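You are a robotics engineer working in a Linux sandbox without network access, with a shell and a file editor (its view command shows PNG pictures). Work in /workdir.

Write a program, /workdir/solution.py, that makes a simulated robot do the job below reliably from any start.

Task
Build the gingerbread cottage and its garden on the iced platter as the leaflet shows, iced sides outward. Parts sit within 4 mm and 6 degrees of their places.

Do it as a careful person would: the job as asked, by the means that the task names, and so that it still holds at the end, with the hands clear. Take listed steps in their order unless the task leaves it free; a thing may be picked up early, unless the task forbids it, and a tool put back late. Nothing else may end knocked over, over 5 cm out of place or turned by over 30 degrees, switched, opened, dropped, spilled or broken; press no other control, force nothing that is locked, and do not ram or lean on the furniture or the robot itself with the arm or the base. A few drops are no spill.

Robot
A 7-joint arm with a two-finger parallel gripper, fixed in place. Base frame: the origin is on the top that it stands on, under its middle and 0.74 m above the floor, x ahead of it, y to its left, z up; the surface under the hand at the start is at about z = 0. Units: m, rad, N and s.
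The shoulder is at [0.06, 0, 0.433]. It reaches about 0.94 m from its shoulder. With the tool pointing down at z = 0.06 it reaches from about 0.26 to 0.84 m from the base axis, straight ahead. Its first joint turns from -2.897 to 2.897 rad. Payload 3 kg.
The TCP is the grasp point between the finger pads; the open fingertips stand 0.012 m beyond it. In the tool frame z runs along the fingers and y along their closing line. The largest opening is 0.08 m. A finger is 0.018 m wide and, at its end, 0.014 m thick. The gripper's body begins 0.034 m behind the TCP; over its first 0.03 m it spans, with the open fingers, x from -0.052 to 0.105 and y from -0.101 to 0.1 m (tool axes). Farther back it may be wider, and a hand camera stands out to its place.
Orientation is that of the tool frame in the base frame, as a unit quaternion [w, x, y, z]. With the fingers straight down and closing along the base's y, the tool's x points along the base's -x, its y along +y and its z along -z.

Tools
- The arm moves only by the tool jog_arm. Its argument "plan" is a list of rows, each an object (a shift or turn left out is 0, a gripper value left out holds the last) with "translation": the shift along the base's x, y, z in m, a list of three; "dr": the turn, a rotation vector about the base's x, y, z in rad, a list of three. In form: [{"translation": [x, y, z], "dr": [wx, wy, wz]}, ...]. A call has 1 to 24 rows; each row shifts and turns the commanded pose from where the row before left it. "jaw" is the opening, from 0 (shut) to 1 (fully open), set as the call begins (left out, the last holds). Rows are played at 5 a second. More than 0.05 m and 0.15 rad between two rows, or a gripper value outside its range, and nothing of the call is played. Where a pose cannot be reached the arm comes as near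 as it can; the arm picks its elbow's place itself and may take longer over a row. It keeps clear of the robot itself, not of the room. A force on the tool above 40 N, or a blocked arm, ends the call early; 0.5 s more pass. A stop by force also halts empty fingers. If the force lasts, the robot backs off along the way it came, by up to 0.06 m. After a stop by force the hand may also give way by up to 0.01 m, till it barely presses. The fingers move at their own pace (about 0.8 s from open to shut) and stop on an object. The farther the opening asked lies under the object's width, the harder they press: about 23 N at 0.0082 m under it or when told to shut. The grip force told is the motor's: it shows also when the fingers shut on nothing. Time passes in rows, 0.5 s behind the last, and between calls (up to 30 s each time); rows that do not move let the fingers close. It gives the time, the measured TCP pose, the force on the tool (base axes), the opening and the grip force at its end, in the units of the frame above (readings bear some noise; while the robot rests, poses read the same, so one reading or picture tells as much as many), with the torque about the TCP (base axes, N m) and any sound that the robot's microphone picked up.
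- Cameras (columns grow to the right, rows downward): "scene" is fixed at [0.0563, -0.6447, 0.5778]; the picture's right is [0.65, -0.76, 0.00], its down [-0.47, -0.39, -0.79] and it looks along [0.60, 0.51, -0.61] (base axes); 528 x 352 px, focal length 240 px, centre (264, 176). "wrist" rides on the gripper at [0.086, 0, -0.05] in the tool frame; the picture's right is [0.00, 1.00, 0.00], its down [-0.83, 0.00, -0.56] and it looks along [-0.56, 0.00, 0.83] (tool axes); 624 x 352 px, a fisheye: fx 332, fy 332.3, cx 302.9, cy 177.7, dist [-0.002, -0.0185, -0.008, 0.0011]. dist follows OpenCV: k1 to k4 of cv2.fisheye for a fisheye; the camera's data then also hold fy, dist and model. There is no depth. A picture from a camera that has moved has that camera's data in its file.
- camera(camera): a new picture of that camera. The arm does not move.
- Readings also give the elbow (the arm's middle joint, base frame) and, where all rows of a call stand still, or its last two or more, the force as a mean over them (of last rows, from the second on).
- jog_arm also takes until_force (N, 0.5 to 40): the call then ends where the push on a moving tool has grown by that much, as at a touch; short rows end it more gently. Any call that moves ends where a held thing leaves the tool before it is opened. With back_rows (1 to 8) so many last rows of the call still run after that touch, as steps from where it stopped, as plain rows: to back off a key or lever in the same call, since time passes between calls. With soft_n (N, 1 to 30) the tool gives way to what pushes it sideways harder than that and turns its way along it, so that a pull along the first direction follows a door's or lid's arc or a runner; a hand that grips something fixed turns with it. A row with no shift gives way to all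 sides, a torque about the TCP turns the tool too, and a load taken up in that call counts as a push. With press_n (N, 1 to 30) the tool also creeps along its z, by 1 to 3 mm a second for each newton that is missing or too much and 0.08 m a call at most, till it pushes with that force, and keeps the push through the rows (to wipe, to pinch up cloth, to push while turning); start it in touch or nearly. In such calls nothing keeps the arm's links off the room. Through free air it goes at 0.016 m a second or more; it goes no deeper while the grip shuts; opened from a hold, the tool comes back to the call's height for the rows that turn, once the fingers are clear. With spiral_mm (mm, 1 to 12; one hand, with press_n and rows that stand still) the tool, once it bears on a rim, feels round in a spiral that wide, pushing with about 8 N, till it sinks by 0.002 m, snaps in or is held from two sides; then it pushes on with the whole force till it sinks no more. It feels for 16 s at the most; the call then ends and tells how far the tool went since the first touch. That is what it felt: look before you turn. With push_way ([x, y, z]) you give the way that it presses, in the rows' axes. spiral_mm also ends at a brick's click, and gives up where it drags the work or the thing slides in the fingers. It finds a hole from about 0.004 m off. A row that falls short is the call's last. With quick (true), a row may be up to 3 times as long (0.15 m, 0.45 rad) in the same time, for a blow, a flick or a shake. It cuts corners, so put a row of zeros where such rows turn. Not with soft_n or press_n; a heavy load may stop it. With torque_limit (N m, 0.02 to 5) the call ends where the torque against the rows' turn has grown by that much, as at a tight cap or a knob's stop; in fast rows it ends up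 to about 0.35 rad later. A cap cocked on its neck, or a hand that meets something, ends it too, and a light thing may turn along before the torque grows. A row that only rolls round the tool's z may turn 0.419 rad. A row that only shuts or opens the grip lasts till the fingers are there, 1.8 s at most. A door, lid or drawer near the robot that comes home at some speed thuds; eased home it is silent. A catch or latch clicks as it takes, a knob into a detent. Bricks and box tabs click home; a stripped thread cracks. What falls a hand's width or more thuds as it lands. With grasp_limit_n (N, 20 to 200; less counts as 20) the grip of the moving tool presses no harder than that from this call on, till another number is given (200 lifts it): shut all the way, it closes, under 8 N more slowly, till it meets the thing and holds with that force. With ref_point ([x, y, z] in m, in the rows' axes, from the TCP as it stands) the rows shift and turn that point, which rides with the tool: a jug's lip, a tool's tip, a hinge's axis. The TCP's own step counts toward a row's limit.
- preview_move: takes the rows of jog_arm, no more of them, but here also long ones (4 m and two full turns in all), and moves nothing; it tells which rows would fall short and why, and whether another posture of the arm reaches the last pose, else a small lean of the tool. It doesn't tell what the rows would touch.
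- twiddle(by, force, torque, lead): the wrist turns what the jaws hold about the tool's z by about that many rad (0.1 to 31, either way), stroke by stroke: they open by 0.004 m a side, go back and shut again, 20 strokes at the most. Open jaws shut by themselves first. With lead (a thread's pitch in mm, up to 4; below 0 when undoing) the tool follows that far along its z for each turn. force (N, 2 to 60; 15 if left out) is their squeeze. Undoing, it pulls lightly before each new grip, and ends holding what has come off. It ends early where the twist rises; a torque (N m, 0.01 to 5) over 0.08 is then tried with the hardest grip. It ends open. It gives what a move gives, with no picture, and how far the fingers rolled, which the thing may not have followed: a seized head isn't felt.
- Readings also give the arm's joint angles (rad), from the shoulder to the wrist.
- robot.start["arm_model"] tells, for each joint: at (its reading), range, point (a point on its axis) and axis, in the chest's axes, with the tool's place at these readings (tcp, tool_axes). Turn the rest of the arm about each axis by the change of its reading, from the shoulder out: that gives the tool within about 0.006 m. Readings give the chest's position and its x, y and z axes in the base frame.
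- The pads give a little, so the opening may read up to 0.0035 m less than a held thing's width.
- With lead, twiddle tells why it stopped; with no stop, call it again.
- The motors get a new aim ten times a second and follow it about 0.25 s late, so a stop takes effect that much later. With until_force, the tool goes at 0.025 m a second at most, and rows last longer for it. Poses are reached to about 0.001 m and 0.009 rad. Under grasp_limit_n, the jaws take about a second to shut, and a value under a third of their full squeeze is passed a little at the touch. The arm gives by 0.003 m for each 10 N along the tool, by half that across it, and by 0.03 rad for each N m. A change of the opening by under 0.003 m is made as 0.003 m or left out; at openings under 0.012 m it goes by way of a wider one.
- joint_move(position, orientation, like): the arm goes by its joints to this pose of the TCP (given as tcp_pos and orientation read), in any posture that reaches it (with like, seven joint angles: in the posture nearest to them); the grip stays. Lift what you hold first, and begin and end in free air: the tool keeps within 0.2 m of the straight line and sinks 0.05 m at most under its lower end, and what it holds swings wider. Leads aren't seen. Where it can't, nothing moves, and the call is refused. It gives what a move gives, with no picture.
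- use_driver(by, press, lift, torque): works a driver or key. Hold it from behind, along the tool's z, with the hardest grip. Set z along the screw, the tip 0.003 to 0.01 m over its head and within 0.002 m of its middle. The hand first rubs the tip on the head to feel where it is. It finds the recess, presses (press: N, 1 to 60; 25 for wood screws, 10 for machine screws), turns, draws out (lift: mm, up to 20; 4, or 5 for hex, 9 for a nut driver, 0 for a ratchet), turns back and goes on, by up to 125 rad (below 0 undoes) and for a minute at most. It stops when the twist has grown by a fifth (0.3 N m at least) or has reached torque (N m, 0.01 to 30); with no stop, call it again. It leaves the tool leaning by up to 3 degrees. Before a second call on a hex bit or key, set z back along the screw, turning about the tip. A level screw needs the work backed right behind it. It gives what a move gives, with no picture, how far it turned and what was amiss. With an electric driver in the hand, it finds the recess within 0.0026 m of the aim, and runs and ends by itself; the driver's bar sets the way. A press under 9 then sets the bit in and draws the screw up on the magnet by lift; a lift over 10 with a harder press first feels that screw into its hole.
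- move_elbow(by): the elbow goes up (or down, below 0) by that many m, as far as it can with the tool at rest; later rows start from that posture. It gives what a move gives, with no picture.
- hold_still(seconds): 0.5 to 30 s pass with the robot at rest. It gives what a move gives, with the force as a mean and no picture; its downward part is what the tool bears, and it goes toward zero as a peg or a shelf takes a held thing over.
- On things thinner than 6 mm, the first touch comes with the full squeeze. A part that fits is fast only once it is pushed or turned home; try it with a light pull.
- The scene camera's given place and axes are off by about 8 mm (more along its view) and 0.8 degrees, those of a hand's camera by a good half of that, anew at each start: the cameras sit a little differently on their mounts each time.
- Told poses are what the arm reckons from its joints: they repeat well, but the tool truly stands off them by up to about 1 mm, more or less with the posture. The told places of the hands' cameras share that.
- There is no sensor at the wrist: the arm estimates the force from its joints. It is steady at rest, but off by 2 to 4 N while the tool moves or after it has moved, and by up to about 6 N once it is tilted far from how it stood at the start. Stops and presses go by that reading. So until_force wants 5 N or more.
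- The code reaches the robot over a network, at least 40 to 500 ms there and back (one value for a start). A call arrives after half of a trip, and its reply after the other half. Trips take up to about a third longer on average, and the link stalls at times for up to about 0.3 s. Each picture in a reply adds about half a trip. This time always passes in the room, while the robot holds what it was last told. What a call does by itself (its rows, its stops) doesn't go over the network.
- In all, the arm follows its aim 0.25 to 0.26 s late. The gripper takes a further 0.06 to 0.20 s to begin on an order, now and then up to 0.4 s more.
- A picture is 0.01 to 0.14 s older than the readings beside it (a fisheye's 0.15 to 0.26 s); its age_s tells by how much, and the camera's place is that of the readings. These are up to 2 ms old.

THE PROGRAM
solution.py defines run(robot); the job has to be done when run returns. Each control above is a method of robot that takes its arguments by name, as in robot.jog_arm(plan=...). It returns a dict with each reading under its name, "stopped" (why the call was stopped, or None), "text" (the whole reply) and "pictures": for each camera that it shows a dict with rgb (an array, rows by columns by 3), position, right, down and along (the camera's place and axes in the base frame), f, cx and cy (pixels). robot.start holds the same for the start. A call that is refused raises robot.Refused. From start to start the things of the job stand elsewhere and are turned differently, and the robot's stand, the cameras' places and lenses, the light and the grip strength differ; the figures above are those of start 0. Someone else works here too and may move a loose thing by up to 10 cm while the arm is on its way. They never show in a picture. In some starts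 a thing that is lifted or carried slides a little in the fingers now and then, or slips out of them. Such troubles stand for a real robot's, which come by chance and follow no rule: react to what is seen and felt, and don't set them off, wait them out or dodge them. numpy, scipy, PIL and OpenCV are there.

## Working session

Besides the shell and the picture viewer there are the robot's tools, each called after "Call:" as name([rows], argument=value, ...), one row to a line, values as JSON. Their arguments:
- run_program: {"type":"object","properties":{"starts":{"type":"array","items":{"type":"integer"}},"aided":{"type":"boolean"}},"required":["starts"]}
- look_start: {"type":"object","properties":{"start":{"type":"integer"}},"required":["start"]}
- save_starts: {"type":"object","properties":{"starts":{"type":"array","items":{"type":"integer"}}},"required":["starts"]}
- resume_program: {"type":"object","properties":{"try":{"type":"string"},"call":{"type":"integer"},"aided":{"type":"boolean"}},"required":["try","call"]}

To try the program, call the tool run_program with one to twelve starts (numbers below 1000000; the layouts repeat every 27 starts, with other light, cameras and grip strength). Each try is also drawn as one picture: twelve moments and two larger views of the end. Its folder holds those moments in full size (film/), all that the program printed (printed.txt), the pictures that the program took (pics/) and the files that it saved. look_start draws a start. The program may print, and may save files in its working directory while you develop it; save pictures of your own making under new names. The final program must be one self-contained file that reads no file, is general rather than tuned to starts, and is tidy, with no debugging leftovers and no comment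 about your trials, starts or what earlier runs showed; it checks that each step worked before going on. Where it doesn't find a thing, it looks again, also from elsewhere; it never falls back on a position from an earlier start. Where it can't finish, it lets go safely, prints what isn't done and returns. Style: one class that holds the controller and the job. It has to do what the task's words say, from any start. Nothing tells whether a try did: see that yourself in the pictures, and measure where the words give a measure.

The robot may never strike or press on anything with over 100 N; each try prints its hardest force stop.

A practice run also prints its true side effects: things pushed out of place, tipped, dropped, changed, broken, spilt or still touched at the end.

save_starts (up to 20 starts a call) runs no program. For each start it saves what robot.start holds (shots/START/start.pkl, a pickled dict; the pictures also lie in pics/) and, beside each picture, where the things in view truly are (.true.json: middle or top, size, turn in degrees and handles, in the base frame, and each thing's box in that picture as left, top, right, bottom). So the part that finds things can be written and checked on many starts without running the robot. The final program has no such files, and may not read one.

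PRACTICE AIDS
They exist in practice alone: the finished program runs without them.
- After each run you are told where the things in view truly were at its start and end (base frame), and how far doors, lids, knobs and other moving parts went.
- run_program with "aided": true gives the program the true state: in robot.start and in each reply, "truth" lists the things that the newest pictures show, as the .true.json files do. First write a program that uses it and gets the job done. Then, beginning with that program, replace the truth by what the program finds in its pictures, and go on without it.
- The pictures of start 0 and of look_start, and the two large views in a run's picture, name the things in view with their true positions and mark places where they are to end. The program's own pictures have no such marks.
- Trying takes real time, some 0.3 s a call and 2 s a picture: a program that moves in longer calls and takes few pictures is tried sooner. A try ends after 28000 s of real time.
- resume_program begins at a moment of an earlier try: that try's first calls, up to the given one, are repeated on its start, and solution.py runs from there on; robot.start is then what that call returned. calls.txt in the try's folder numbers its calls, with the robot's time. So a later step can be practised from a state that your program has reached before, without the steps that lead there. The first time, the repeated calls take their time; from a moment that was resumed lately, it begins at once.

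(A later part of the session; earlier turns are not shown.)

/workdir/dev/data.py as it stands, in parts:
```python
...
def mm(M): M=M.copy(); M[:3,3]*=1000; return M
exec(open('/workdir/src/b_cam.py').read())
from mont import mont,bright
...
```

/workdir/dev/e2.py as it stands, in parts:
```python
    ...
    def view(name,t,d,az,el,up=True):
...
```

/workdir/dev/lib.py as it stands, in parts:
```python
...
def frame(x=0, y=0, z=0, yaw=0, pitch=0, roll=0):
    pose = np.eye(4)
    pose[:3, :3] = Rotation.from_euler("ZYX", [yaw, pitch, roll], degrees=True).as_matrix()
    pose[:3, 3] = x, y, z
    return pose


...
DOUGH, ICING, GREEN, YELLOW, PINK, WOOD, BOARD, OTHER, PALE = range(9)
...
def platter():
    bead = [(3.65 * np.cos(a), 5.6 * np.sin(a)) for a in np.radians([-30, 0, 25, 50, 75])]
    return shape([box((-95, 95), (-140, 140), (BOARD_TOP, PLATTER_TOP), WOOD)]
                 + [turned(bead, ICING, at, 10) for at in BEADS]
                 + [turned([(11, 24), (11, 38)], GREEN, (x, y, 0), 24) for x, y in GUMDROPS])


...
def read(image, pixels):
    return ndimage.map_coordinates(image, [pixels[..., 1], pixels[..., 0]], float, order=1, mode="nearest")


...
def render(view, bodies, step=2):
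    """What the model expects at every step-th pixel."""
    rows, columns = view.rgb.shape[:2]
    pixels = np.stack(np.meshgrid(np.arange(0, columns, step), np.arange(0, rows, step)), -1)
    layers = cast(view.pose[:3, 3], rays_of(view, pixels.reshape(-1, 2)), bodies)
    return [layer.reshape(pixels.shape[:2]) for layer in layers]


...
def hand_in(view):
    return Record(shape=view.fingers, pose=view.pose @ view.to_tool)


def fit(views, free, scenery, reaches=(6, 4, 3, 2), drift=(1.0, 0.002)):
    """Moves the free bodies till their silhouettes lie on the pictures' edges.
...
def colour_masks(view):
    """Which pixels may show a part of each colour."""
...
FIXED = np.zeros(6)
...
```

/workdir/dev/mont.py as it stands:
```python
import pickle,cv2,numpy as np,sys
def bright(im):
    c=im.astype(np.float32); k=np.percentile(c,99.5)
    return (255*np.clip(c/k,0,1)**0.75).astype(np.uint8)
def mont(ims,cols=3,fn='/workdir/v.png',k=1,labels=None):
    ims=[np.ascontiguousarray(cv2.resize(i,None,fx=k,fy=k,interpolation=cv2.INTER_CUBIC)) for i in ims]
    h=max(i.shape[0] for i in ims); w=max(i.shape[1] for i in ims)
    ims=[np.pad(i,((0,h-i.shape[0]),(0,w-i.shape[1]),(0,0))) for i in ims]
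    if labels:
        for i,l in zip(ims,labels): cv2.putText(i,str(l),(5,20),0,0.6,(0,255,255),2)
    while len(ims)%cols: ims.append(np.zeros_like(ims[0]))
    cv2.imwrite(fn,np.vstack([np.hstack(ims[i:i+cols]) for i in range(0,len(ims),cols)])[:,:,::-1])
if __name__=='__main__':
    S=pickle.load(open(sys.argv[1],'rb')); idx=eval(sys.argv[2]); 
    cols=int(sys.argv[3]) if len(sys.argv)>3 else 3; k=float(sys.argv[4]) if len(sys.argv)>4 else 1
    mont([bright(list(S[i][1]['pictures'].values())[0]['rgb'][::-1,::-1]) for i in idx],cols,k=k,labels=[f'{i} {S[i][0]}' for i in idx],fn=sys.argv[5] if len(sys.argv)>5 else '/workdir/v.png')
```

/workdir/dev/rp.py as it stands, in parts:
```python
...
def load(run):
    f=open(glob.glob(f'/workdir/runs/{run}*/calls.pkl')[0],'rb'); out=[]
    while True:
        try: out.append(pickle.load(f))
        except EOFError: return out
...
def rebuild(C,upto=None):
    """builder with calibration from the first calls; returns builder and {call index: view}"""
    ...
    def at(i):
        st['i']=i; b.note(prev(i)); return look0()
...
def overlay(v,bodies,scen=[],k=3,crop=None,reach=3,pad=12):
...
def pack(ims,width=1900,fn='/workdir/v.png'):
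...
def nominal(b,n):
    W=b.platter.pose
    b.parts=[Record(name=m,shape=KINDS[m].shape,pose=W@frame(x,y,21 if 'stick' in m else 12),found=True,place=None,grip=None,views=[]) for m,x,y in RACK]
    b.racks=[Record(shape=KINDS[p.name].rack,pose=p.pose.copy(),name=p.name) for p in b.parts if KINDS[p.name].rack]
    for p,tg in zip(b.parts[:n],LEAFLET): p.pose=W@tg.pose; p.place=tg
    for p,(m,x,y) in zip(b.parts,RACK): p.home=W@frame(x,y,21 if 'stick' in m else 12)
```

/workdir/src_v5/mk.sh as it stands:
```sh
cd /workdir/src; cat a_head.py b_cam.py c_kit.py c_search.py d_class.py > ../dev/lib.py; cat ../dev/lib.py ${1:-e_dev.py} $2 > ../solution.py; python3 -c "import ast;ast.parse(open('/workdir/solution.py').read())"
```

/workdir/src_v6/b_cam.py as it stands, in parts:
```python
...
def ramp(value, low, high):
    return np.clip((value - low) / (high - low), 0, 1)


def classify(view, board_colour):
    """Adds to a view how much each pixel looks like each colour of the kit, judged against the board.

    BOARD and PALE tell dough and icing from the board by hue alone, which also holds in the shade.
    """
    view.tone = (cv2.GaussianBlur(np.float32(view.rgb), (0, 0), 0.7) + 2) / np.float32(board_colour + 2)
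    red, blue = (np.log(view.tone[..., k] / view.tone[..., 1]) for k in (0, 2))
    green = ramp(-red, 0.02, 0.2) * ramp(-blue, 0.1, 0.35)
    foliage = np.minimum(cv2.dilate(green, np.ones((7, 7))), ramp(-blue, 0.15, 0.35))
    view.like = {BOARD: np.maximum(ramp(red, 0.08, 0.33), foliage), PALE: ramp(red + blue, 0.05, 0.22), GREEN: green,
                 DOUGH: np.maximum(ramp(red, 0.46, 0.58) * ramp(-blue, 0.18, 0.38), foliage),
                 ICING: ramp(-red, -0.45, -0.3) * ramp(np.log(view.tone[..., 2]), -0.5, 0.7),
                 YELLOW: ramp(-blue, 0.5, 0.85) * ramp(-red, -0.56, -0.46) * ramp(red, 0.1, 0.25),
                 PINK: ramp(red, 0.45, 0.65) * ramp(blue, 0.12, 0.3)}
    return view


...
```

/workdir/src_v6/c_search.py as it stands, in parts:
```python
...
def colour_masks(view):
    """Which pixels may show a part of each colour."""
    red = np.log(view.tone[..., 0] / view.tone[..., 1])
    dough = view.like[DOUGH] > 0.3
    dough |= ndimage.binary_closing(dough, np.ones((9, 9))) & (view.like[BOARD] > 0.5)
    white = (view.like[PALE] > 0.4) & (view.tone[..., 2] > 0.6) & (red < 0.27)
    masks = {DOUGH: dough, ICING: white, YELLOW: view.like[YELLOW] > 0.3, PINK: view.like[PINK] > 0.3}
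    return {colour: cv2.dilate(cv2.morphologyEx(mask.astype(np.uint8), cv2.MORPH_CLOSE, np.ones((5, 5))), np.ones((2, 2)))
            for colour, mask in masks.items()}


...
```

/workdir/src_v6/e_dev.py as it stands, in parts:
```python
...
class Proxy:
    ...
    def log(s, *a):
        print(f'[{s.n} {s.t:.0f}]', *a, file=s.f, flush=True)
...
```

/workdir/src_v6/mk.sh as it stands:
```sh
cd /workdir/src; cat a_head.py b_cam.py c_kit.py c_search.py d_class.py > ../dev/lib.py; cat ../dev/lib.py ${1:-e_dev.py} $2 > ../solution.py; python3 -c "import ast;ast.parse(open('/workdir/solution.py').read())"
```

View /workdir/v.png

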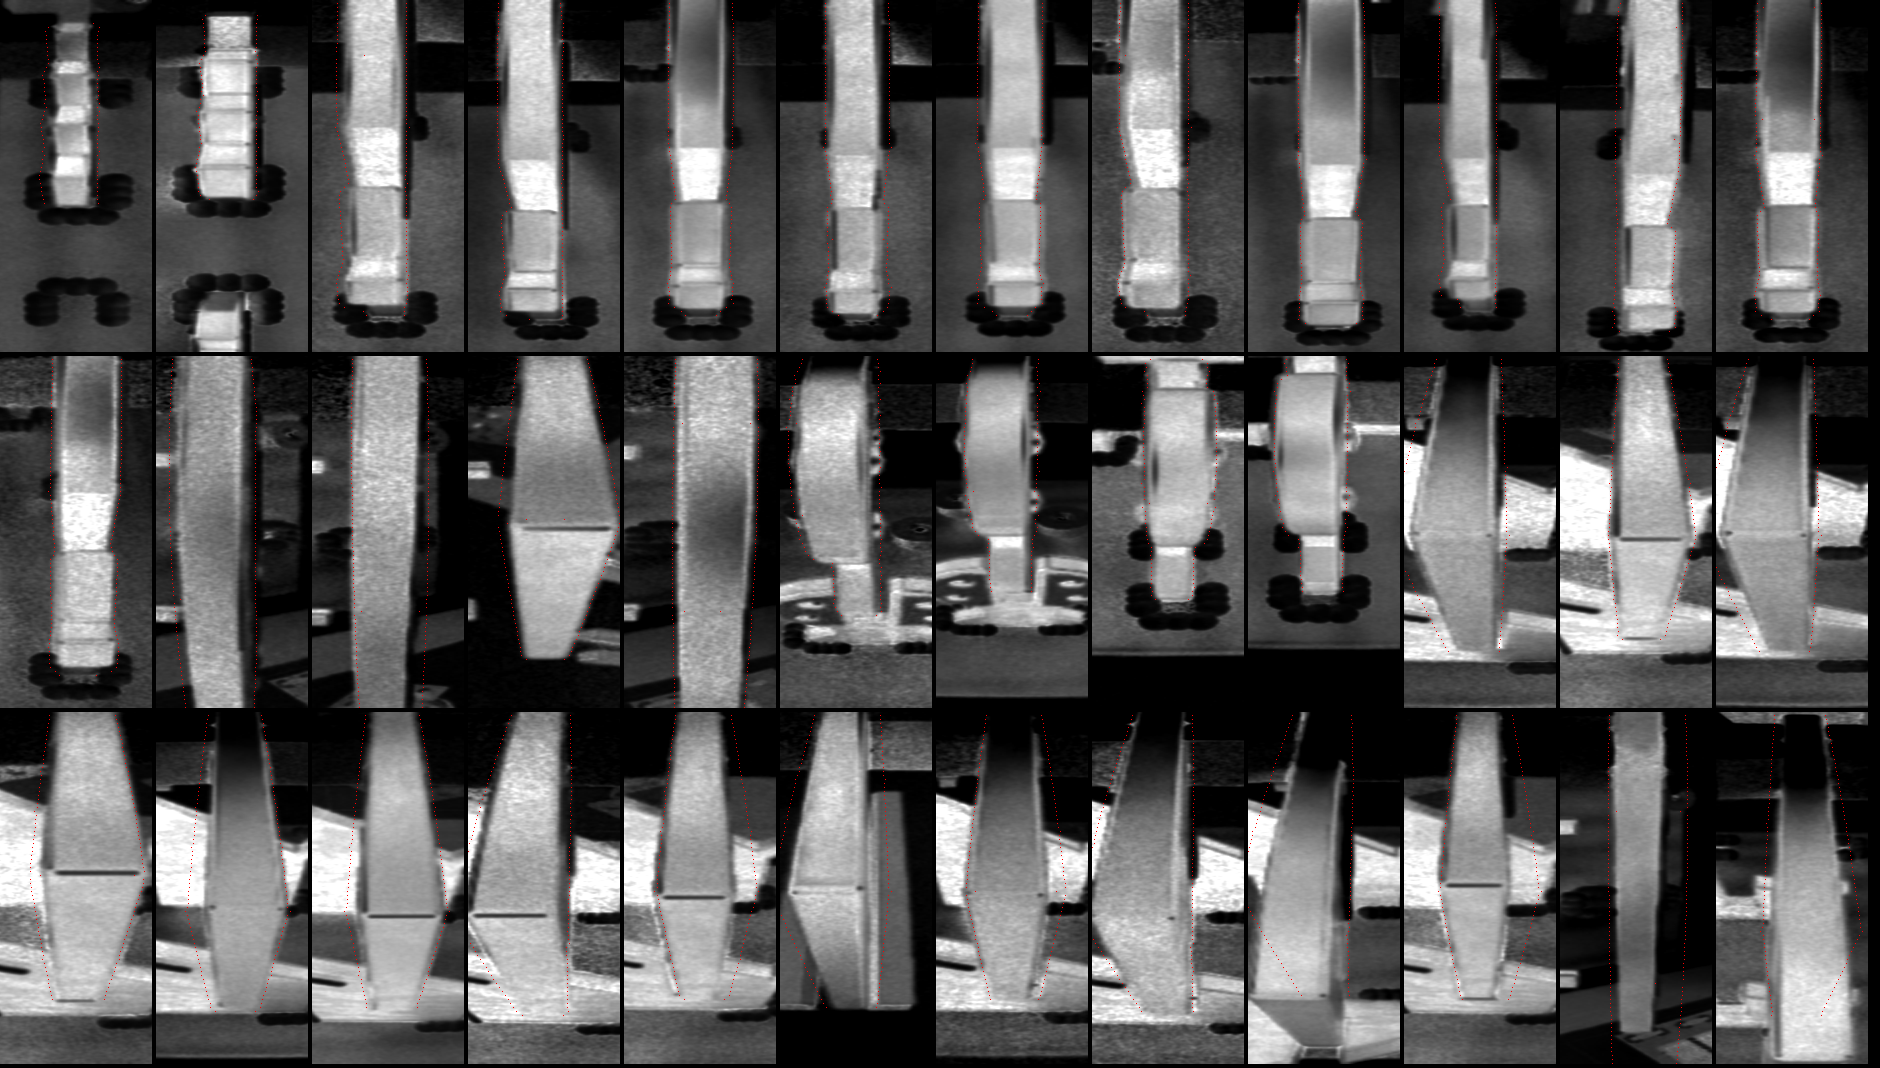

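```bash
cd /workdir; for r in runs/029* runs/030*; do echo $r $(grep -c STOP $r/log.txt) $(grep STOP $r/log.txt | head -5 | cut -d' ' -f1 | tr '\n' ' '); done; grep -n "" runs/030_start119/log.txt | sed -n '/plan fence/,$p' | cut -c1-250 | sed -n 5,40p; cat dev/t39.py
```

```text
runs/029_start0 25 [39 [42 [45 [48 [51
runs/029_start1 2 [128 [157
runs/029_start10 0
runs/029_start11 0
runs/029_start22 11 [106 [109 [112 [115 [118
runs/029_start4 8 [102 [105 [108 [111 [114
runs/030_start108 1 [117
runs/030_start109 10 [166 [169 [172 [175 [178
runs/030_start110 1 [184
runs/030_start112 1 [220
runs/030_start115 2 [282 [285
runs/030_start117 2 [91 [366
runs/030_start119 1 [356
runs/030_start120 0
runs/030_start122 5 [92 [188 [269 [272 [713
runs/030_start130 0
runs/030_start131 108 [125 [128 [131 [134 [137
63:[344 666]  meas fence [ 73.2   5.6  23.3  -3.   -0.9 179.6] d [-0.2  0.3 -0.5 -0.4  2.1 -0.5] 201 0.6 arm [ 0.2  0.2 -0.6] true [72.  4. 43.] y-90.0 t0
64:[344 666] plan fence grip [  0. -22.  33.] [ 0.    0.47 -0.88] [1. 0. 0.] goal [ 73. -95.  24.   0.  -0.  -0.] 0.5
65:[350 680]  meas fence [159.3 315.1  10.5  -0.4  -0.5   0.1] d [-0.4 -0.5 -1.5 -0.4 -0.5  0.4] 207 0.9 arm [-0.2  0.3 -0.1] true [159. 314.  31.] y90.0 t0
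66:[356 694] STOP jog_arm stopped in row 16: the held thing left the tool; the commanded pose is now the measured one [-0.6, -2.0, -0.9] []
67:[356 694] TROUBLE Dropped('it slipped from the fingers')
68:[356 694] LOST fence
69:[374 720] recognise 5 False 6.0
70:[385 750]  meas door gable [ 16.1 -39.2  29.9   1.6  -4.5   0. ] d [-0.  0.  0. -0. -0. -0.] 99 0.26 arm [ 0.4  0.3 -0.2] true [ 12. -46.  83.] y90.0 t0
71:[385 750] REVIEW door:0.26/380!LOST!OFF hear:0.71/86 wall:0.54/80 wall:0.83/75 roof:0.56/143 roof:0.37/195 cand:0.78/213 fork:0.70/120 arch:0.76/151 fenc:0.79/264!LOST fenc:0.39/341 yell:0.80/117 pink:0.79/127
72:[402 774] recognise 10 False 34.6
73:[413 812]  meas wall [-24.   -4.5  24.3   0.   -0.3  89.7] d [-2.1 -0.9  0.6 -5.6  2.3  1.4] 85 0.59 arm [ 0.  -0.  -0.1] true [-26.  -6.  57.] y-180.0 t0
74:[413 812] REVIEW door:0.26/658!LOST hear:0.40/83 wall:0.59/143 wall:0.38/76 roof:0.61/270 roof:0.42/83 cand:0.87/246 fork:0.58/162 arch:0.62/156 fenc:0.35/307!LOST fenc:0.37/137 yell:0.77/162 pink:0.80/201
75:[427 834] recognise 15 False 26.5
76:[427 834] REVIEW door:0.19/593!LOST hear:0.73/354 wall:0.35/449 wall:0.39/183 roof:0.54/920 roof:0.68/570 cand:0.87/915 fork:0.72/990 arch:0.68/730 fenc:0.32/485!LOST fenc:0.53/1754 yell:0.74/213 pink:0.79/242
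77:[443 883] recognise 20 False 29.7
78:[454 928]  meas wall [-23.9  -3.7  24.3   0.5  -2.1  87.6] d [ 1.8 -0.1  3.1 -3.4  0.1  1.4] 69 0.57 arm [0. 0. 0.] true [-26.  -6.  57.] y-180.0 t0
79:[469 964]  meas wall [-24.5 -84.4  24.2  -5.8  -3.8 -89.2] d [-2.2  8.4  0.9  5.  -5.9  7.4] 90 0.72 arm [-0.2  0.1  0.2] true [-26. -85.  57.] y0.0 t0
80:[469 964] REVIEW door:0.19/582!LOST hear:0.61/95 wall:0.08/52 wall:0.72/125!OFF roof:0.60/50 roof:0.65/260 cand:0.80/235 fork:0.61/18 arch:0.63/115 fenc:0.25/307!LOST fenc:0.51/157 yell:0.77/471 pink:0.77/524
81:[485 988] recognise 25 False 43.0
82:[485 988] REVIEW door:0.22/1253!LOST hear:0.75/562 wall:0.39/1044 wall:0.44/605 roof:0.55/1030 roof:0.61/866 cand:0.87/1164 fork:0.72/1180 arch:0.64/972 fenc:0.30/567!LOST fenc:0.51/2264 yell:0.76/480 pink:0.72/566
83:[486 1019] TROUBLE Stuck('the fence was not found')
84:[486 1019] LOST door gable
85:[501 1040]  found fence [ 123.5  141.7   11.9    0.1    1.  -179.8] 512 0.88 true [123. 141.  31.] y90.0 t0
86:[501 1040] recognise 5 False 9.3
87:[501 1040] REVIEW door:0.22/1253!LOST hear:0.74/204 wall:0.47/203 wall:0.49/137 roof:0.63/433 roof:0.77/352 cand:0.87/422 fork:0.59/237 arch:0.74/350 fenc:0.88/589 fenc:0.54/542 yell:0.61/99 pink:0.58/119
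88:[515 1068] recognise 10 False 12.1
89:[515 1068] REVIEW door:0.21/747!LOST hear:0.70/417 wall:0.56/353 wall:0.53/385 roof:0.63/814 roof:0.76/725 cand:0.88/934 fork:0.60/467 arch:0.74/706 fenc:0.89/869 fenc:0.59/987 yell:0.52/161 pink:0.54/178
90:[531 1103] recognise 15 False 17.2
91:[541 1141]  meas wall [-24.3  -4.7  19.2   1.2  -1.7  89.3] d [ 0.9  0.3  0.5 -0.8 -1.   1.4] 49 0.74 arm [0.  0.2 0.1] true [-26.  -6.  57.] y-180.0 t0
92:[541 1141] REVIEW door:0.22/1509!LOST hear:0.31/86 wall:0.74/66!OFF wall:0.52/538 roof:0.54/254 roof:0.63/95 cand:0.78/232 fork:0.53/163 arch:0.59/164 fenc:0.88/1572 fenc:0.45/147 yell:0.60/273 pink:0.61/283
93:[556 1168] recognise 20 False 17.9
94:[556 1168] REVIEW door:0.27/442!LOST hear:0.76/664 wall:0.48/625 wall:0.49/612 roof:0.61/1283 roof:0.74/1117 cand:0.89/1424 fork:0.63/908 arch:0.72/1135 fenc:0.87/2215 fenc:0.53/1696 yell:0.68/529 pink:0.66/573
95:[571 1210] recognise 25 False 23.5
96:[571 1210] REVIEW door:0.19/731!LOST hear:0.75/774 wall:0.46/802 wall:0.54/669 roof:0.61/1339 roof:0.71/1370 cand:0.89/1598 fork:0.63/939 arch:0.71/1278 fenc:0.85/2428 fenc:0.52/2006 yell:0.68/540 pink:0.62/615
97:[572 1241] TROUBLE Stuck('the door gable was not found')
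98:[572 1241] LOST door gable
exec(open('rp.py').read())
C=load(sys.argv[1]); W=WOF(sys.argv[1])
for i in range(int(sys.argv[2]),int(sys.argv[3])):
    n,k,r=C[i]
    if isinstance(r,str) or 'tcp_pos' not in r: print(i,n); continue
    T=inv(W)@tool_of(r); c=[t for t in things(r['truth']) if sys.argv[4] in t['name']]
    t=min(c,key=lambda t:norm(np.array(t['centre'])*1000-tool_of(r)[:3,3])) if c else None
    print(i,len(k.get('plan',[])),k.get('jaw',''),np.round(T[:3,3],1),np.round(T[:3,2],2),'op',round(r['opening']*1000,1),r['gripper_force'],r['wrist_force'],(np.round(carry_points(inv(W),np.array(t['centre'])*1000)),t['yaw'],t['tilt']) if t else '',(r['stopped'] or '')[:60])
```

```bash
cd /workdir/dev; cat > t56.py <<'EOF'
exec(open('rp.py').read())
run=sys.argv[1]; C=load(run)[:int(sys.argv[4])]; b=rebuild(C); nominal(b,int(sys.argv[2])); W=b.platter.pose
if '119' in run: b.parts[10].pose=W@frame(123.5,141.7,12)
cams=[i for i in b.cams if i>int(sys.argv[3])]
groups=[[cams[0]]]
for i in cams[1:]:
    if len(groups[-1])==5 : groups.append([])
    groups[-1].append(i)
for g in groups[:6]:
    views=[b.at(i) for i in g]; t=time.time()
    fit(views,[(p,FIXED) for p in [b.platter]+b.parts],b.furniture[1:]+b.racks,(5,3,2))
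    print(g[0],' '.join(f"{p.name[:4]}:{p.share:.2f}/{p.expected}" for p in b.parts),round(time.time()-t,1))
    n=np.zeros((13,2))
    for v in views:
        _,owner,shown=render(v,b.parts+b.furniture+b.racks+[hand_in(v)]); m=colour_masks(v); anyc=(m[DOUGH]|m[ICING]|m[YELLOW]|m[PINK])[::2,::2]
        for k in range(13): n[k]+=anyc[owner==k].sum(),(owner==k).sum()
    print('   ',' '.join(f"{p.name[:4]}:{a/max(c,1):.2f}/{c:.0f}" for p,(a,c) in zip(b.parts,n)))
EOF
OMP_NUM_THREADS=1 python3 t56.py 030_start119 10 356 490; grep -E "STOP|TROUBLE|REVIEW|LOST|PUTB" ../runs/030_start122/log.txt ../runs/030_start115/log.txt ../runs/030_start117/log.txt | cut -d: -f2- | cut -c1-220 | head -30
```

```text
362 door:0.40/280 hear:0.71/76 wall:0.69/65 wall:0.36/42 roof:0.73/124 roof:0.53/204 cand:0.84/246 fork:0.69/368 arch:0.56/268 fenc:0.51/580 fenc:0.83/873 yell:0.73/119 pink:0.71/125 1.2
    door:0.97/1720 hear:0.92/347 wall:0.99/827 wall:1.00/174 roof:0.57/1079 roof:0.91/10481 cand:0.97/1633 fork:0.97/1893 arch:0.93/1544 fenc:0.94/1475 fenc:0.89/1437 yell:1.00/144 pink:0.92/168
377 door:0.39/415 hear:0.80/91 wall:0.54/127 wall:0.47/106 roof:0.69/272 roof:0.59/313 cand:0.80/441 fork:0.59/220 arch:0.56/276 fenc:0.63/527 fenc:0.82/598 yell:0.53/112 pink:0.50/122 1.2
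    door:0.97/1952 hear:0.87/150 wall:1.00/677 wall:0.99/521 roof:0.98/12806 roof:0.84/18710 cand:0.96/5671 fork:0.96/1675 arch:0.95/1793 fenc:0.93/1701 fenc:0.80/944 yell:0.93/92 pink:0.90/107
396 door:0.25/144 hear:0.41/162 wall:0.50/159 wall:0.54/106 roof:0.43/28 roof:0.49/267 cand:0.56/169 fork:0.54/427 arch:0.49/313 fenc:0.42/470 fenc:0.69/509 yell:0.00/0 pink:0.00/0 1.3
    door:0.84/992 hear:0.92/1013 wall:0.99/1163 wall:0.93/390 roof:0.54/238 roof:0.88/25716 cand:0.92/3729 fork:0.95/4262 arch:0.96/3331 fenc:0.90/1366 fenc:0.90/841 yell:0.00/0 pink:0.00/0
413 door:0.42/171 hear:0.68/154 wall:0.75/155 wall:0.16/62 roof:0.82/296 roof:0.64/441 cand:0.88/522 fork:0.54/175 arch:0.53/318 fenc:0.57/477 fenc:0.89/579 yell:0.60/57 pink:0.71/59 1.3
    door:0.92/423 hear:0.91/352 wall:1.00/646 wall:0.93/113 roof:0.97/20194 roof:0.87/18376 cand:0.92/8407 fork:0.98/1240 arch:0.93/1653 fenc:0.87/909 fenc:0.83/1180 yell:0.95/40 pink:0.93/42
427 door:0.45/201 hear:0.63/81 wall:0.42/57 wall:0.61/18 roof:0.29/68 roof:0.34/29 cand:0.87/45 fork:0.63/167 arch:0.32/74 fenc:0.46/228 fenc:0.87/578 yell:0.71/188 pink:0.71/202 0.8
    door:0.98/1410 hear:0.90/226 wall:0.97/500 wall:1.00/244 roof:0.77/360 roof:0.72/2003 cand:0.99/176 fork:0.96/930 arch:0.89/501 fenc:0.96/642 fenc:0.89/1162 yell:0.95/383 pink:0.92/400
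443 door:0.24/136 hear:0.47/182 wall:0.28/159 wall:0.61/180 roof:0.58/219 roof:0.58/333 cand:0.85/363 fork:0.47/247 arch:0.42/331 fenc:0.37/214 fenc:0.77/294 yell:0.68/112 pink:0.57/121 1.4
    door:0.86/1258 hear:0.87/985 wall:0.98/1298 wall:0.97/677 roof:0.93/21826 roof:0.90/30265 cand:0.89/10653 fork:0.95/3614 arch:0.98/3622 fenc:0.92/897 fenc:0.85/688 yell:0.97/200 pink:0.95/221
[92 203] STOP jog_arm stopped in row 7: the force on the tool changed by as much as was asked; the commanded pose now lies on the row's line, as far alo [1.1, 1.1, 0.0] []
[188 417] STOP jog_arm stopped in row 4: the force on the tool changed by as much as was asked; the commanded pose now lies on the row's line, as far alo [-1.2, 1.9, 0.8] []
[269 577] STOP jog_arm stopped in row 8: the force on the tool changed by as much as was asked; the commanded pose now lies on the row's line, as far alo [0.2, 0.7, -0.5] []
[272 582] STOP jog_arm stopped in row 6: the force on the tool changed by as much as was asked; the commanded pose now lies on the row's line, as far alo [0.9, 0.7, -1.6] []
[713 1493] STOP jog_arm stopped in row 6: the force on the tool changed by as much as was asked; the commanded pose now lies on the row's line, as far alo [0.7, 0.7, -0.1] []
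[769 1593] REVIEW door:0.31/55 hear:0.48/71 wall:0.77/78 wall:0.88/52 roof:0.67/81 roof:0.40/15 cand:0.86/37 fork:0.44/149 arch:0.74/200 fenc:0.64/176 fenc:0.47/267 yell:0.59/167 pink:0.76/176
[282 553] STOP jog_arm stopped in row 7: the force on the tool changed by as much as was asked; the commanded pose now lies on the row's line, as far alo [-0.3, 0.5, 0.3] []
[285 557] STOP jog_arm stopped in row 5: the force on the tool changed by as much as was asked; the commanded pose now lies on the row's line, as far alo [-0.8, -1.0, 2.3] []
[608 1155] REVIEW door:0.33/95 hear:0.62/61 wall:0.37/87 wall:0.94/52 roof:0.74/103 roof:0.75/36 cand:0.59/97 fork:0.55/117 arch:0.68/226 fenc:0.51/169 fenc:0.54/312 yell:0.82/170 pink:0.70/175
[91 180] STOP jog_arm stopped in row 10: the held thing left the tool; the commanded pose is now the measured one [-0.2, -2.4, 1.3] []
[91 180] TROUBLE Dropped('it slipped from the fingers')
[91 180] LOST heart gable
[108 201] REVIEW door:0.76/1058 hear:0.84/1013 wall:0.80/243 wall:0.84/286 roof:0.88/95 roof:0.95/324 cand:0.96/187 fork:0.56/181 arch:0.52/117 fenc:0.79/157 fenc:0.84/185 yell:0.36/56 pink:0.56/64
[366 694] STOP jog_arm stopped in row 5: the force on the tool changed by as much as was asked; the commanded pose now lies on the row's line, as far alo [-0.6, -1.3, -0.7] []
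[937 1731] REVIEW door:0.21/112 hear:0.70/66 wall:0.71/69 wall:0.98/50 roof:0.81/116 roof:0.91/43 cand:0.74/102 fork:0.62/149 arch:0.66/238 fenc:0.64/173 fenc:0.53/320 yell:0.53/173!OFF pink:0.82/177
```

```bash
cd /workdir/dev; export OMP_NUM_THREADS=1; python3 t39.py 030_start115 281 291 arched | cut -c1-150; python3 t39.py 030_start122 268 277 arched | cut -c1-150;  python3 t39.py 030_start122 91 96 heart | cut -c1-150; python3 t39.py 030_start122 187 192 roof | cut -c1-150; cat > t57.py <<'EOF'
exec(open('rp.py').read())
ims=[]
for run in ['030_start115','030_start120','030_start122','030_start117','030_start130','029_start10','029_start11','030_start119']:
    C=load(run); b=rebuild(C); L=open(f'../runs/{run}/log.txt').read().split('\n'); a=[int(l[1:].split()[0]) for l in L if 'plan fence' in l][0]
    nominal(b,9); H=np.zeros((3,100,100))
    for i in [i for i in b.cams if a-45<i<a+30]:
        v=b.at(i)
        if b.opening<10: continue
        _,owner,shown=render(v,b.parts[:7]+b.furniture+b.racks+b.parts[7:]+[hand_in(v)]); red,blue=(np.log(v.tone[::2,::2,k]/v.tone[::2,::2,1]) for k in (0,2))
        for k,m in enumerate([(shown==DOUGH)&(owner<7),(shown==WOOD)&(owner==7),(shown==WOOD)&(owner>7)]):
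            m=ndimage.binary_erosion(m,iterations=2); H[k]+=np.histogram2d(red[m],-blue[m],100,[[0,1.4],[-.3,1.1]])[0]
    im=np.sqrt(H/H.max((1,2),keepdims=True)).transpose(2,1,0)[::-1]; im=cv2.resize(np.uint8(im*255),None,fx=4,fy=4,interpolation=cv2.INTER_NEAREST).copy()
    for x in (.46,.58): im[:,int(x/1.4*400)]=128
    for y in (.18,.38): im[399-int((y+.3)/1.4*400)]=128
    ims.append(im); del C
pack(ims,1620)
EOF
python3 t57.py
```

```text
281 3  [-41.   84.2 108.8] [ 0.  0. -1.] op 7.3 23.6 [-1.6, -0.5, 0.9] (array([-85., 315.,  56.]), 90.0, 0) 
282 8  [-40.1  83.6 101.3] [ 0.  0. -1.] op 7.3 23.2 [-0.3, 0.5, 0.3] (array([-85., 315.,  56.]), 90.0, 0) stopped in row 7: the force on the tool cha
283 4  [-40.5  83.9 104.9] [-0.  0. -1.] op 7.3 23.5 [0.0, -0.1, 0.8] (array([-85., 315.,  56.]), 90.0, 0) 
284 2  [-40.9  85.3 105.1] [-0.  0. -1.] op 7.3 23.4 [-0.8, -0.8, 1.5] (array([-85., 315.,  56.]), 90.0, 0) 
285 6  [-40.5  84.5 102.1] [-0.  0. -1.] op 7.3 23.5 [-0.8, -1.0, 2.3] (array([-85., 315.,  56.]), 90.0, 0) stopped in row 5: the force on the tool ch
286 4  [-40.3  85.  106. ] [ 0.    0.01 -1.  ] op 7.3 23.4 [0.0, 0.4, 0.9] (array([-85., 315.,  56.]), 90.0, 0) 
287 2  [-40.3  82.9 105.8] [ 0.    0.01 -1.  ] op 7.3 23.3 [-0.3, 0.3, 0.1] (array([-85., 315.,  56.]), 90.0, 0) 
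288 6  [-40.4  82.9  96.8] [ 0.  0. -1.] op 7.3 23.2 [0.2, 0.3, 0.8] (array([-85., 315.,  56.]), 90.0, 0) 
289 3 0.2 [-40.3  82.9  96.8] [ 0.  0. -1.] op 16.4 0.1 [0.4, -0.3, 1.2] (array([-85., 315.,  56.]), 90.0, 0) 
290 6  [-40.6  82.8 131.2] [ 0.  0. -1.] op 16.4 0.1 [-0.2, -0.2, 1.0] (array([-85., 315.,  56.]), 90.0, 0) 
268 3  [-39.4  85.3 109.3] [ 0.  0. -1.] op 7.6 21.5 [0.6, 0.1, -0.2] (array([-85., 315.,  56.]), 90.0, 0) 
269 8  [-38.3  84.5 100.8] [ 0.  0. -1.] op 7.6 21.6 [0.2, 0.7, -0.5] (array([-85., 315.,  56.]), 90.0, 0) stopped in row 8: the force on the tool cha
270 4  [-39.9  84.9 105.3] [ 0.  0. -1.] op 7.6 21.5 [0.8, 0.3, -1.3] (array([-85., 315.,  56.]), 90.0, 0) 
271 2  [-40.3  86.  105. ] [ 0.  0. -1.] op 7.6 21.1 [0.5, 0.5, -0.5] (array([-85., 315.,  56.]), 90.0, 0) 
272 6  [-39.5  86.2 101.8] [ 0.    0.01 -1.  ] op 7.6 21.7 [0.9, 0.7, -1.6] (array([-85., 315.,  56.]), 90.0, 0) stopped in row 6: the force on the to
273 4  [-40.2  86.9 106. ] [ 0. -0. -1.] op 7.6 20.9 [0.7, 0.5, -0.8] (array([-85., 315.,  56.]), 90.0, 0) 
274 2  [-40.6  84.2 105.6] [ 0. -0. -1.] op 7.6 21.7 [0.3, 1.7, -0.5] (array([-85., 315.,  56.]), 90.0, 0) 
275 6  [-39.7  83.6  96.7] [ 0. -0. -1.] op 7.6 21.0 [0.4, 0.6, -0.8] (array([-85., 315.,  56.]), 90.0, 0) 
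276 3 0.2 [-39.7  83.6  96.7] [ 0. -0. -1.] op 16.6 0.1 [0.5, 0.9, -0.6] (array([-85., 315.,  56.]), 90.0, 0) 
91 3  [-62.  -44.1 133.5] [-0. -0. -1.] op 7.1 20.6 [1.4, 1.5, 0.3] (array([-62., -43.,  95.]), -90.0, 0) 
92 7  [-61.6 -45.1 126.3] [-0. -0. -1.] op 7.1 20.3 [1.1, 1.1, 0.0] (array([-62., -44.,  88.]), -90.0, 0) stopped in row 7: the force on the tool chan
93 4  [-62.3 -44.9 130.2] [-0. -0. -1.] op 7.1 20.3 [1.4, 0.5, -0.6] (array([-62., -44.,  92.]), -90.0, 0) 
94 2  [-62.4 -44.6 130.7] [-0. -0. -1.] op 6.9 20.6 [1.6, 0.2, -0.9] (array([-62., -44.,  92.]), -90.0, 0) 
95 6  [-62.6 -45.4 121.6] [ 0.   -0.01 -1.  ] op 6.9 19.9 [0.3, 2.0, 0.3] (array([-62., -45.,  83.]), -90.0, 0) 
187 8  [-24.3 -51.9 140.5] [-0.   -0.71 -0.71] op 7.3 20.4 [-1.0, 0.6, 1.6] (array([-25., -75., 118.]), 0.0, 45) 
188 4  [-24.9 -53.3 139.3] [-0.   -0.71 -0.71] op 7.3 20.9 [-1.2, 1.9, 0.8] (array([-25., -76., 116.]), 0.0, 45) stopped in row 4: the force on the to
189 3 0.2 [-24.9 -53.3 139.2] [-0.   -0.71 -0.71] op 16.4 0.1 [-1.2, 2.1, 0.7] (array([-26., -77., 115.]), 0.0, 45) 
190 6  [-25.2 -29.2 163.5] [-0.   -0.71 -0.71] op 16.4 0.1 [0.1, -0.1, -0.7] (array([-26., -77., 115.]), 0.0, 45) 
191 4  [-24.9 -29.2 228.2] [-0.   -0.71 -0.71] op 16.4 0.1 [-0.7, 0.9, 1.5] (array([-26., -77., 115.]), 0.0, 45) 
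```

View /workdir/v.png

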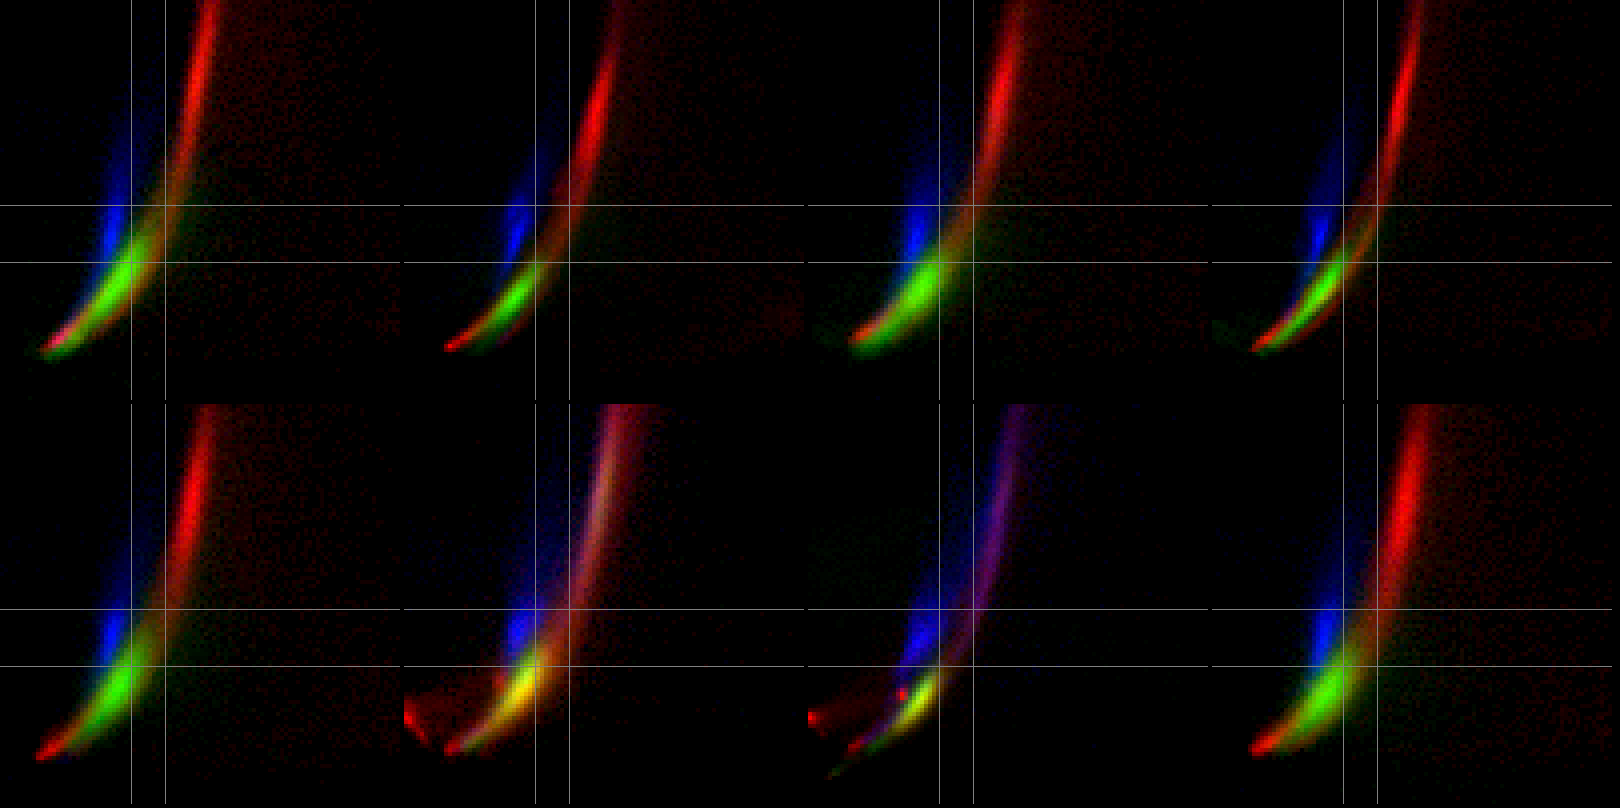

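```bash
cd /workdir; export OMP_NUM_THREADS=1; python3 - <<'EOF'
s=open('src/b_cam.py').read()
s=s.replace("ramp(red, 0.46, 0.58) * ramp(-blue, 0.18, 0.38), foliage)","ramp(red, 0.44, 0.58) * ramp(-blue, 0.1, 0.85), foliage)")
open('src/b_cam.py','w').write(s)
s=open('src/c_search.py').read()
s=s.replace("    dough = view.like[DOUGH] > 0.3\n","    dough = view.like[DOUGH] > 0.2\n")
open('src/c_search.py','w').write(s)
EOF
sh src/mk.sh; cd dev; python3 t56.py 030_start119 10 356 490 | grep -v "^   "; cat t10.py
```

```text
362 door:0.41/280 hear:0.63/76 wall:0.85/65 wall:0.38/42 roof:0.70/124 roof:0.41/204 cand:0.85/246 fork:0.65/368 arch:0.47/268 fenc:0.45/581 fenc:0.84/873 yell:0.73/119 pink:0.71/125 1.0
377 door:0.45/416 hear:0.68/91 wall:0.62/127 wall:0.52/106 roof:0.68/272 roof:0.47/313 cand:0.80/441 fork:0.57/220 arch:0.51/276 fenc:0.60/530 fenc:0.81/598 yell:0.55/112 pink:0.49/122 1.1
396 door:0.28/144 hear:0.40/162 wall:0.50/159 wall:0.38/106 roof:0.43/28 roof:0.41/267 cand:0.58/168 fork:0.51/427 arch:0.41/313 fenc:0.36/470 fenc:0.68/509 yell:0.00/0 pink:0.00/0 1.1
413 door:0.35/171 hear:0.60/155 wall:0.69/155 wall:0.18/62 roof:0.80/296 roof:0.50/440 cand:0.87/522 fork:0.49/175 arch:0.43/318 fenc:0.47/480 fenc:0.90/577 yell:0.63/57 pink:0.71/59 1.1
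427 door:0.45/201 hear:0.48/81 wall:0.61/57 wall:0.72/18 roof:0.31/68 roof:0.10/29 cand:0.87/45 fork:0.61/167 arch:0.31/74 fenc:0.44/228 fenc:0.87/578 yell:0.72/188 pink:0.72/201 0.6
443 door:0.23/136 hear:0.35/182 wall:0.33/159 wall:0.42/182 roof:0.55/219 roof:0.51/333 cand:0.82/363 fork:0.45/246 arch:0.36/331 fenc:0.33/214 fenc:0.76/294 yell:0.67/112 pink:0.55/121 1.1
exec(open('rp.py').read())
import resource
for run in sys.argv[1:]:
    C=load(run); b=rebuild(C); views=b.cal+[b.at(i) for i in b.cams[b.st['k']:b.st['k']+10]]; del C[120:]
    b.views_round=lambda *a:[]
    ta=b.tell_apart; votes=[]
    b.tell_apart=lambda f,s,v: votes.append(round(float(ta(f,s,v))))
    bf=b.best_match; first=[]
    def bf2(c,v,u):
        p=bf(list(c),v,u); first.append(f'{p.name[:4]}{p.share:.2f}'); return p
    b.best_match=bf2
    rc=b.recognise
    def rc2(v,u): r=rc(v,u); first.append('|'); return r
    b.recognise=rc2
    t=time.time(); b.survey(views); print(run,round(time.time()-t),'MB',resource.getrusage(0).ru_maxrss//1000,votes,' '.join(first))
    o=[]
    for p in b.parts:
        if not p.found: o.append('MISSING '+p.name); continue
        q=inv(b.platter.pose)@p.pose; e=min(norm(q[:2,3]-[x,y]) for m,x,y in RACK if m==p.name)
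        o.append(f"{p.name[:4]} {e:.1f} {p.share:.2f}"+(' FLIP' if not KINDS[p.name].two_faced and q[0,0]<0 else '')+(' BAD' if e>4 else ''))
    print('    ',' '.join(o),flush=True)
```

```bash
cd /workdir; export OMP_NUM_THREADS=1; cp src_v6/b_cam.py src_v6/c_search.py src/; sh src/mk.sh; cd dev; cat > t58.py <<'EOF'
exec(open('rp.py').read())
run='030_start119'; C=load(run)[:490]; b=rebuild(C); nominal(b,10); W=b.platter.pose; b.parts[10].pose=W@frame(123.5,141.7,12)
cams=[i for i in b.cams if i>356]; views=[b.at(i) for i in cams[:5]+cams[10:13]]
fit(views,[(p,FIXED) for p in [b.platter]+b.parts],b.furniture[1:]+b.racks,(5,3,2))
pack([overlay(v,b.parts[:10],b.furniture+b.racks+b.parts[10:],k=3) for v in [views[i] for i in (4,5,6,7)]],1900)
EOF
python3 t58.py
```

```text
(no output)
```

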